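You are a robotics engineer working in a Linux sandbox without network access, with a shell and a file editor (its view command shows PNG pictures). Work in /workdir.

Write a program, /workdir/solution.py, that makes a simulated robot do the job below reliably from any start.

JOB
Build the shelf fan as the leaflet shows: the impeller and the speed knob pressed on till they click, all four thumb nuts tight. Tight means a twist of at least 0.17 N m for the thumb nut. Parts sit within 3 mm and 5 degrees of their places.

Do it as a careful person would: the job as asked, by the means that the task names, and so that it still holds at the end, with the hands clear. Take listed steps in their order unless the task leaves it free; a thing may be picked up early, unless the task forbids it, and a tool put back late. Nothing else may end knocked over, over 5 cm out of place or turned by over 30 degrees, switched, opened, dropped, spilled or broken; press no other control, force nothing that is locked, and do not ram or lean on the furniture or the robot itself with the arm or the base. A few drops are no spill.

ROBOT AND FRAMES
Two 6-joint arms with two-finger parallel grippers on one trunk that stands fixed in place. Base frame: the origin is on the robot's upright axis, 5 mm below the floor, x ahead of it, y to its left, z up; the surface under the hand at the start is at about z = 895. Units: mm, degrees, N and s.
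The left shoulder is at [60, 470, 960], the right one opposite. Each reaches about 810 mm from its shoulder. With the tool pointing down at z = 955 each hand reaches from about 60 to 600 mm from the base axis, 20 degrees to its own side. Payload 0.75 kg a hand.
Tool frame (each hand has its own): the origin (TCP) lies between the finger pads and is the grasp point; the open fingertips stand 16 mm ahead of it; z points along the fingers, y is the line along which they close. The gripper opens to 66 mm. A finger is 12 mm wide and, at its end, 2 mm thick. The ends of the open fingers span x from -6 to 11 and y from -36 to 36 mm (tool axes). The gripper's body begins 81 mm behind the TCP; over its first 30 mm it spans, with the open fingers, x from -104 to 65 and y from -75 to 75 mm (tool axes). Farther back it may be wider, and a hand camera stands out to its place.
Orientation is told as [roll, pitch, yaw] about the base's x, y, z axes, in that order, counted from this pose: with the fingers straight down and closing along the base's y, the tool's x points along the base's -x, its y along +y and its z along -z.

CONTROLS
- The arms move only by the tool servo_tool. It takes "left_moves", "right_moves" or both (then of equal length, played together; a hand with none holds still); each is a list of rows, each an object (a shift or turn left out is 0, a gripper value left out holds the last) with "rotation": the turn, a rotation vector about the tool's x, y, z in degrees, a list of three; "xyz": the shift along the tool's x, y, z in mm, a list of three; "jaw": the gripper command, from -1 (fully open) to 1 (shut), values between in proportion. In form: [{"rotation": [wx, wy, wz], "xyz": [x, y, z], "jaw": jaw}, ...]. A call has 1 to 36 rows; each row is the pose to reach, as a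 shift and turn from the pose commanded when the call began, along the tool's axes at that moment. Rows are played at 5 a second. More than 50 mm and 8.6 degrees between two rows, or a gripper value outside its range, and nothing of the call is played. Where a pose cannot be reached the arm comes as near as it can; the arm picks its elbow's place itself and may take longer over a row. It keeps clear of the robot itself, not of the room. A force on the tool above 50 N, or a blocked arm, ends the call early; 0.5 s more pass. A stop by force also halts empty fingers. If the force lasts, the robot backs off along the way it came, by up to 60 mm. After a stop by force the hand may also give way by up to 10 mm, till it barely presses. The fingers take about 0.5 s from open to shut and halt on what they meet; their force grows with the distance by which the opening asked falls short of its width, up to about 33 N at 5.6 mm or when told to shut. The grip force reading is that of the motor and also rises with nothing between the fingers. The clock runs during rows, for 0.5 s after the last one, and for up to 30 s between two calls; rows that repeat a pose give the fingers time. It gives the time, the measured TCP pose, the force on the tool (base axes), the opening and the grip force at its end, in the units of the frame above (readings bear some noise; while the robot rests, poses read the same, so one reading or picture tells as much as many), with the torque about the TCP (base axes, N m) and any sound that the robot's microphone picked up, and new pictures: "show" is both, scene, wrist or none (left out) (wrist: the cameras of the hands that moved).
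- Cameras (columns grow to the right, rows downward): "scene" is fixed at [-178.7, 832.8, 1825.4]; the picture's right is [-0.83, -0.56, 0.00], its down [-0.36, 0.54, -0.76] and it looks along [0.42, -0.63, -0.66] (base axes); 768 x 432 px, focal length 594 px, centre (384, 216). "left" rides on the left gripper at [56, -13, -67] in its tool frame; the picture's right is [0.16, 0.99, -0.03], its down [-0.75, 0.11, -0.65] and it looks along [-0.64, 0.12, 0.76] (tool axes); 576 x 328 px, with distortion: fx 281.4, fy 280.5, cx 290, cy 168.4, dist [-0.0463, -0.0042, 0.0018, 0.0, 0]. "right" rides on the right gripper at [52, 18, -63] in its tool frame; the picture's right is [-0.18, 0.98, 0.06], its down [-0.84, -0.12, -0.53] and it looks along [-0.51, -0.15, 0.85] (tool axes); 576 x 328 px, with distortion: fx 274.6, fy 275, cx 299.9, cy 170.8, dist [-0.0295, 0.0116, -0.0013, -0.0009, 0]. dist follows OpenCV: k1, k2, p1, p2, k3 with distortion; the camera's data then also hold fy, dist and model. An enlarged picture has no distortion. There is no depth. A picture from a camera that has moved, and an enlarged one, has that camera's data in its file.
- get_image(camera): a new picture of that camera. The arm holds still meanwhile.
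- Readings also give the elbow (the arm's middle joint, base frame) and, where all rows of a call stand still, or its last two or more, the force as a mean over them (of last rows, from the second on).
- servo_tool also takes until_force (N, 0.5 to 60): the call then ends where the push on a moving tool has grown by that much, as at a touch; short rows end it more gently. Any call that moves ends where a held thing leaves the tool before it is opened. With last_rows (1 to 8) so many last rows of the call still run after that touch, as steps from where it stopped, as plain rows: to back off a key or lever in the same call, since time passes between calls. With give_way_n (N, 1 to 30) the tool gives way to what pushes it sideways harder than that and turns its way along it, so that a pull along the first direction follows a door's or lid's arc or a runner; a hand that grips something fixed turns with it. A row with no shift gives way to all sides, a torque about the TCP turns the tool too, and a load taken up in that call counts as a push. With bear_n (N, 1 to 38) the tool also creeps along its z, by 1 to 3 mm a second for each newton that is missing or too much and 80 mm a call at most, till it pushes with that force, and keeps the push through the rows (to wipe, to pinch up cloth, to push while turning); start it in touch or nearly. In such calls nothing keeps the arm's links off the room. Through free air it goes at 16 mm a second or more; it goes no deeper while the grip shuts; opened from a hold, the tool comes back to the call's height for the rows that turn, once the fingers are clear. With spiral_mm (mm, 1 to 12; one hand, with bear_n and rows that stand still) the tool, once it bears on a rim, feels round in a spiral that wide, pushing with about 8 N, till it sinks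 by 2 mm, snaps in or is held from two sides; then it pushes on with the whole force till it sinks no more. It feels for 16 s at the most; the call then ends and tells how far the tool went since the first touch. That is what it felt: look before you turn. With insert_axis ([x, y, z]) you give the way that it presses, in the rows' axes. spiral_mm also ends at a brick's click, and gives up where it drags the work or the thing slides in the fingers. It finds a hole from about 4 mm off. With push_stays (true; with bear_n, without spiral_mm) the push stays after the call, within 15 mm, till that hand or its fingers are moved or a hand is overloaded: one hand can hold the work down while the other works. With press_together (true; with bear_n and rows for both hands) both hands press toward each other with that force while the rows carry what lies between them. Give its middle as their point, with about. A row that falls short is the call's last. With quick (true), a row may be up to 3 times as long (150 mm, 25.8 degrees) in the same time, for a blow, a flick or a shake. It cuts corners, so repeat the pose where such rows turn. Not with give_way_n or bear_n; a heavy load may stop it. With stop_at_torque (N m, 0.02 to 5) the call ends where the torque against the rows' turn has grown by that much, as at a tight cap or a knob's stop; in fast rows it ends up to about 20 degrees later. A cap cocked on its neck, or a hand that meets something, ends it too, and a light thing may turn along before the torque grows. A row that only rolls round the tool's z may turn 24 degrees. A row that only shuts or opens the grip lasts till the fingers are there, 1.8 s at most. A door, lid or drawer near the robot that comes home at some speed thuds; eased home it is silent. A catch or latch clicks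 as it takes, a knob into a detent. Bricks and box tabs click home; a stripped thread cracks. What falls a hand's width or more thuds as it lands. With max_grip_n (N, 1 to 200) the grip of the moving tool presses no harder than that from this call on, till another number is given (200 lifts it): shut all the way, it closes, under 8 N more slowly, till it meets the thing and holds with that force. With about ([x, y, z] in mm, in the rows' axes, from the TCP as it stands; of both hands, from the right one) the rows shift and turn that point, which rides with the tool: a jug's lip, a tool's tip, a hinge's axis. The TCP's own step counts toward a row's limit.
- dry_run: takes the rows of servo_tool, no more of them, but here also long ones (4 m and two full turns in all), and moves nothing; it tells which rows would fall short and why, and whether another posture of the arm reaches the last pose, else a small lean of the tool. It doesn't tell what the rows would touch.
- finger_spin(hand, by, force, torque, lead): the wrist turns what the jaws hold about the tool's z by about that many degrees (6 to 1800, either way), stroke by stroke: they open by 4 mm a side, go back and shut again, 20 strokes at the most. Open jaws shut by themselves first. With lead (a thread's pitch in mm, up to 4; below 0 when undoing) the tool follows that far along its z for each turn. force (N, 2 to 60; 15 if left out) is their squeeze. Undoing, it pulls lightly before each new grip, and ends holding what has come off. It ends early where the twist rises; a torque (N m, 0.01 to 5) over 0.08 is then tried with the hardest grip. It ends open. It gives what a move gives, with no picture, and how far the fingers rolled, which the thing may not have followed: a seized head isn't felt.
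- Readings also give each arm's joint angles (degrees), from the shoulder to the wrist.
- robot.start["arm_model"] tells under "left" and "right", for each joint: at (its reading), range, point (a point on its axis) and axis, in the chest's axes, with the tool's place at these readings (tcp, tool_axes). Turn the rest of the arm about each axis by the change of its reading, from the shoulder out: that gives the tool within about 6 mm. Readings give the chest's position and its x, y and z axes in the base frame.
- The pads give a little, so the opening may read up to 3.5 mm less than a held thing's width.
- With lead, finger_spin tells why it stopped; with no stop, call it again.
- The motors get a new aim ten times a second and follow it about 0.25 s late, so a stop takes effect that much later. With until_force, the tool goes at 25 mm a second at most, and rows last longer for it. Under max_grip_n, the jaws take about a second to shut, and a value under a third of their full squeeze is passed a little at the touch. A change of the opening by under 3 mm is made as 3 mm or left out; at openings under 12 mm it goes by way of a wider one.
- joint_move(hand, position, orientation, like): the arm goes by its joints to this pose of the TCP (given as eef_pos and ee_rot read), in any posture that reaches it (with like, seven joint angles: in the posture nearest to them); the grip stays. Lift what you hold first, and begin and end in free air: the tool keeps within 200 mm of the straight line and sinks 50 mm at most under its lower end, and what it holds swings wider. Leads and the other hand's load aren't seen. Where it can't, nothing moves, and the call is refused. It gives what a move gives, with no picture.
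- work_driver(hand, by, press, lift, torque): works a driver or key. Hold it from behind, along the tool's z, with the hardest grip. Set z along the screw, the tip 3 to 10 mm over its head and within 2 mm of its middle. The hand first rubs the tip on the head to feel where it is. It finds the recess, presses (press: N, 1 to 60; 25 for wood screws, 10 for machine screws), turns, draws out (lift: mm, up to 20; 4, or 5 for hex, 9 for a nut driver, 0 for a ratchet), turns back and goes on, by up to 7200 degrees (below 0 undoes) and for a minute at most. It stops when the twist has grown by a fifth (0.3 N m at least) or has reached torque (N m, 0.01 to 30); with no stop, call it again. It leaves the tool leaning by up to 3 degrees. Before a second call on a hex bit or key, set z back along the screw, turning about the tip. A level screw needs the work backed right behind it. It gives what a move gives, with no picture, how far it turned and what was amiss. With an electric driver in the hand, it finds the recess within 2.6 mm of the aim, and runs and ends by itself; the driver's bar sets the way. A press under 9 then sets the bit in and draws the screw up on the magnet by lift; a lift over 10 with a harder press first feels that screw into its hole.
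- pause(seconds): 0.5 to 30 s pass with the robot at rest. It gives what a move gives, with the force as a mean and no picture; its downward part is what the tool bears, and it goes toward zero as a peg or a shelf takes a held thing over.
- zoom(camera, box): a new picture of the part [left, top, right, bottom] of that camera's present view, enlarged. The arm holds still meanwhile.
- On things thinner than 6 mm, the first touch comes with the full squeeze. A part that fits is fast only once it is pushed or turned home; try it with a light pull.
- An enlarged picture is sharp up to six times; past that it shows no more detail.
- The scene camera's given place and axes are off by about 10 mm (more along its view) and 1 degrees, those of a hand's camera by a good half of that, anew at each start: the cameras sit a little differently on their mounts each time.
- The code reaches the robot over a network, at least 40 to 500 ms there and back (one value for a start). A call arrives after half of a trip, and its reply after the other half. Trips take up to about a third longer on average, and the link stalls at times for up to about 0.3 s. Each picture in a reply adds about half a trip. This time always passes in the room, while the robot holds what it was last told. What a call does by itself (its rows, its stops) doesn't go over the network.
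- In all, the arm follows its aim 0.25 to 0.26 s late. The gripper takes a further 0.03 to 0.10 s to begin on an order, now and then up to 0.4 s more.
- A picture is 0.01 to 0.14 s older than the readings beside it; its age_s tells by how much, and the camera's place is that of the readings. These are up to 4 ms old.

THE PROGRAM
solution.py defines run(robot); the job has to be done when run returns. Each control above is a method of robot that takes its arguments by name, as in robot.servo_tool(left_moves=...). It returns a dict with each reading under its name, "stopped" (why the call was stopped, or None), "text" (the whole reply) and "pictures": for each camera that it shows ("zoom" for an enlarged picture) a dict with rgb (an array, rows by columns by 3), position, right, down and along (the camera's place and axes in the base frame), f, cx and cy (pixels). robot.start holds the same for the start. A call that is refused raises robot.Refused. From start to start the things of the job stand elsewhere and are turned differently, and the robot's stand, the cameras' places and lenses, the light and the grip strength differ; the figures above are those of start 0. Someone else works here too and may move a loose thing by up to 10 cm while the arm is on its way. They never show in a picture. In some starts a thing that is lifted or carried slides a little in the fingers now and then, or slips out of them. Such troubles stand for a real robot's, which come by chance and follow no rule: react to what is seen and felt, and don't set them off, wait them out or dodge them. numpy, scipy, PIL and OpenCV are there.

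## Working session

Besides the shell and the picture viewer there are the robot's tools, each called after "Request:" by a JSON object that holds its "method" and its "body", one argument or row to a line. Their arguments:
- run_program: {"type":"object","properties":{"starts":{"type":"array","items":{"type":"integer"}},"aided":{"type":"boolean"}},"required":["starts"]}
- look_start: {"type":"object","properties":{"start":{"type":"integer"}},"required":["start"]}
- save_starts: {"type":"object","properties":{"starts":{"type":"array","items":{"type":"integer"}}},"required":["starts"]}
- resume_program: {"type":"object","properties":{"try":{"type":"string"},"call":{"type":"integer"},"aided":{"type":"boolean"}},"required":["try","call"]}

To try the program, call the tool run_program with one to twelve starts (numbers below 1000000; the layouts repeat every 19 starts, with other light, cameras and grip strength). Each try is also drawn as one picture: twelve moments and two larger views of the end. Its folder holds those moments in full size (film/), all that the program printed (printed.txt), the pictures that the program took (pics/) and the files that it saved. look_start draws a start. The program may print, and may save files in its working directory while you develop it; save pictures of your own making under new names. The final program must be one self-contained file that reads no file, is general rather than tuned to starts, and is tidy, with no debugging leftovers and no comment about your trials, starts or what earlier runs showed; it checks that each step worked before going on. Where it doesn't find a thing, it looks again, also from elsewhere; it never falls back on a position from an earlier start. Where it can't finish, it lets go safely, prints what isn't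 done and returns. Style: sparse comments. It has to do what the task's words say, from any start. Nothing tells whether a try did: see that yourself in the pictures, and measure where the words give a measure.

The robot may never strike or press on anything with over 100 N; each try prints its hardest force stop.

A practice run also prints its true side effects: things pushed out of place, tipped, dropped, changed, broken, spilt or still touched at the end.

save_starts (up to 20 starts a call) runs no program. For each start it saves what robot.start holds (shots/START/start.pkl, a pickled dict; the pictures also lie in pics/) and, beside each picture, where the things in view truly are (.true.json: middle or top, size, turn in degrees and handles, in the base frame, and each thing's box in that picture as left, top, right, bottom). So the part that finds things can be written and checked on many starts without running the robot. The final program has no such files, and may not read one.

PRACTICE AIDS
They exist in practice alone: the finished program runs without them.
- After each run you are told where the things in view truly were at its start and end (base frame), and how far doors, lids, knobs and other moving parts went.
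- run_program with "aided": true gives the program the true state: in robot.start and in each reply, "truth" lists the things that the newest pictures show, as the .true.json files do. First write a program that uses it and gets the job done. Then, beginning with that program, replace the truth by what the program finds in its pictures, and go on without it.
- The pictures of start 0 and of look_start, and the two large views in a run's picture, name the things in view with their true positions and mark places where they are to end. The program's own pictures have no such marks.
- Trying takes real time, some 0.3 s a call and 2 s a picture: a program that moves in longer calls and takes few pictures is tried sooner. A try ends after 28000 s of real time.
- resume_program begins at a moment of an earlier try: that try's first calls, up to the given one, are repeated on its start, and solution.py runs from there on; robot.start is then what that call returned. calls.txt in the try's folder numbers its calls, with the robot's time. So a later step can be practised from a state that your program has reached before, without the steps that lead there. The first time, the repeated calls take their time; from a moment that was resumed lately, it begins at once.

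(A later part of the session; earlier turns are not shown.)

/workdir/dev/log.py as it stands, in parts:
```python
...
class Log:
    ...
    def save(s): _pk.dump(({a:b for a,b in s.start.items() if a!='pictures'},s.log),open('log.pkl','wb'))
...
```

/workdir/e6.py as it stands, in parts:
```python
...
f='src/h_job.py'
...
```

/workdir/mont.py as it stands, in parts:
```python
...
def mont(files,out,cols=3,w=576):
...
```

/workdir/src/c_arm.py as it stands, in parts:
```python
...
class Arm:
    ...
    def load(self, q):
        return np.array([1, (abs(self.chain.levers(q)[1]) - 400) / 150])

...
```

```bash
cd /workdir && python - <<'E'
from PIL import Image,ImageDraw
import glob,json
ims=[]
S=[164,165,166,167,168,169,170,181,183,184,187,189]
for s in S:
    d=f'runs/033_start{s}'
    fs=sorted(glob.glob(d+'/pics/*zoom.png'),key=lambda f:int(f.split('/')[-1].split('_')[0]))
    m=Image.open(fs[-2]).convert('RGB').resize((360,205))
    ImageDraw.Draw(m).text((3,3),str(s),fill=(0,255,0))
    ims.append(m)
W=Image.new('RGB',(360*4,205*3))
for i,m in enumerate(ims): W.paste(m,((i%4)*360,(i//4)*205))
W.save('pics/last033.png')
for s in (166,181,184):
    d=f'runs/033_start{s}'
    fs=sorted(glob.glob(d+'/pics/*.png'),key=lambda f:int(f.split('/')[-1].split('_')[0]))
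    k=next(i for i,f in enumerate(fs) if i>45 and 'zoom' not in f)
    print(s,[(f.split('/')[-1],json.load(open(f[:-4]+'.json'))['position']) for f in fs[k-6:k+1]])
    if s==166:
        import mont; mont.mont(fs[k-5:k+3],'pics/s166.png',4,360)
E
```

```text
166 [('194_zoom.png', [422.8, 106.5, 1063.0]), ('196_zoom.png', [280.2, 308.5, 1061.2]), ('198_zoom.png', [318.8, 404.7, 1081.7]), ('200_zoom.png', [332.8, 404.4, 992.2]), ('210_zoom.png', [278.6, 309.8, 1060.1]), ('212_zoom.png', [315.4, 406.4, 1080.6]), ('215_left.png', [332.7, 305.5, 1085.9])]
181 [('203_zoom.png', [527.5, 134.8, 972.1]), ('215_zoom.png', [356.1, -162.8, 1053.3]), ('217_zoom.png', [345.8, -55.5, 1070.1]), ('219_zoom.png', [358.6, -102.4, 993.3]), ('224_zoom.png', [356.6, -165.4, 1052.7]), ('227_zoom.png', [345.5, -56.5, 1070.2]), ('229_right.png', [381.3, -151.2, 1084.4])]
184 [('1082_zoom.png', [432.9, -136.8, 1086.8]), ('1084_zoom.png', [329.7, -371.9, 1060.3]), ('1086_zoom.png', [341.9, -256.8, 1080.6]), ('1088_zoom.png', [355.0, -289.0, 1007.1]), ('1093_zoom.png', [329.9, -372.5, 1060.1]), ('1095_zoom.png', [344.3, -256.4, 1079.8]), ('1097_right.png', [365.4, -359.9, 1087.9])]
```

View /workdir/pics/last033.png

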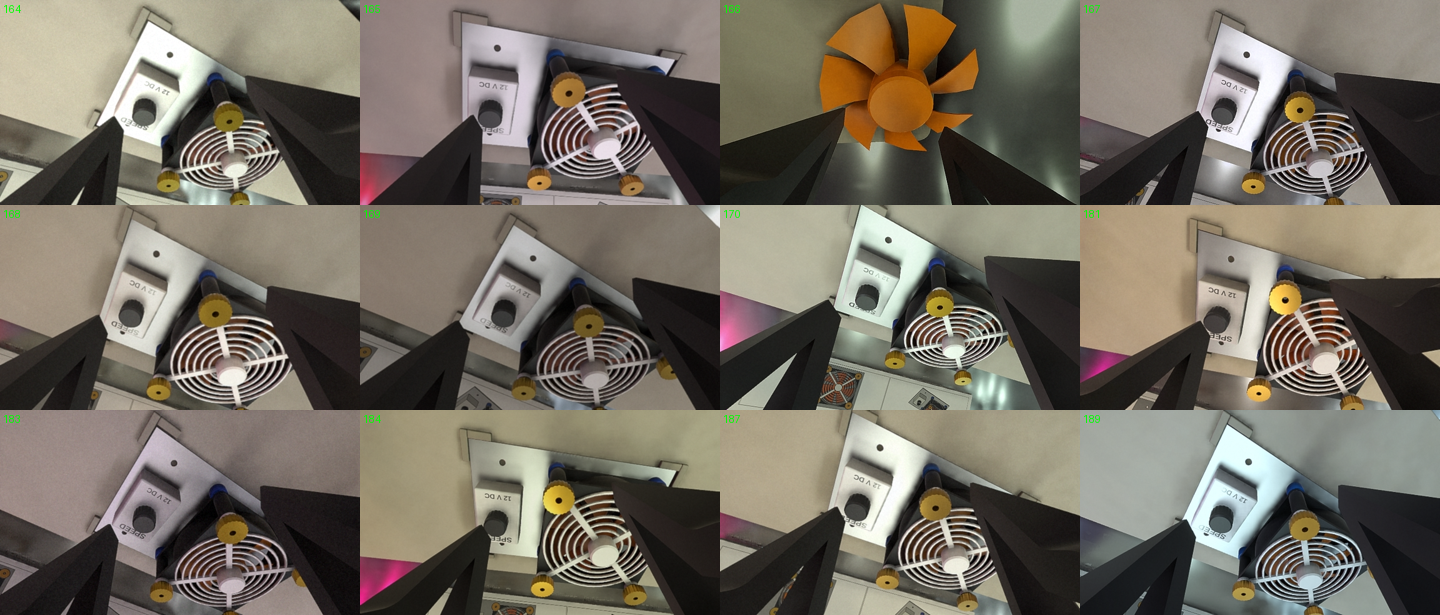

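View /workdir/pics/s166.png

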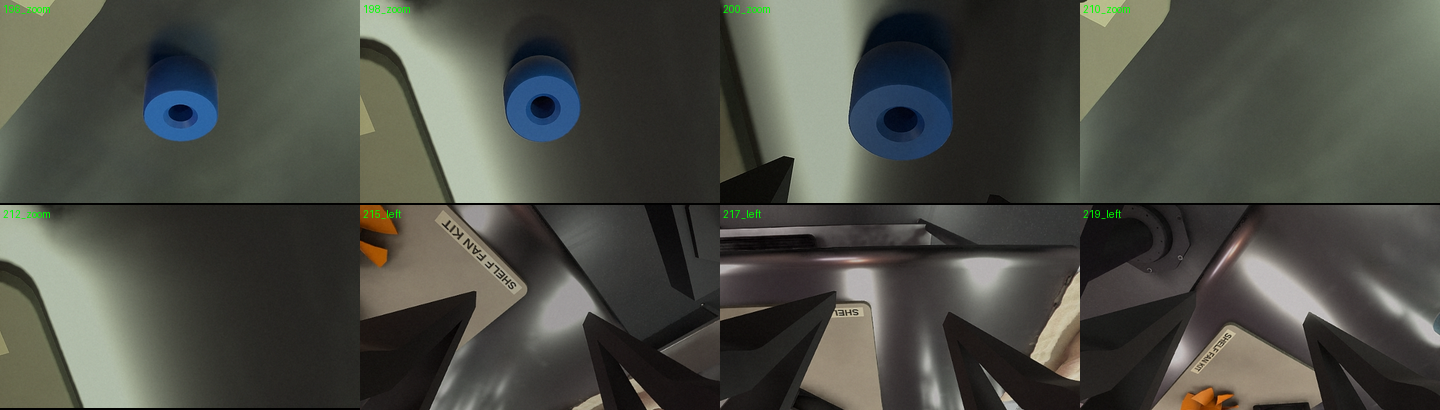

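```bash
cd /workdir && cmp solution.py runs/033_start189/solution.py && echo same && grep -c "pads slipped" runs/033_*/printed.txt runs/032_*/printed.txt | grep -v ":0"; grep -l "The fan is built" runs/033_*/printed.txt | wc -l
```

```text
same
11
```

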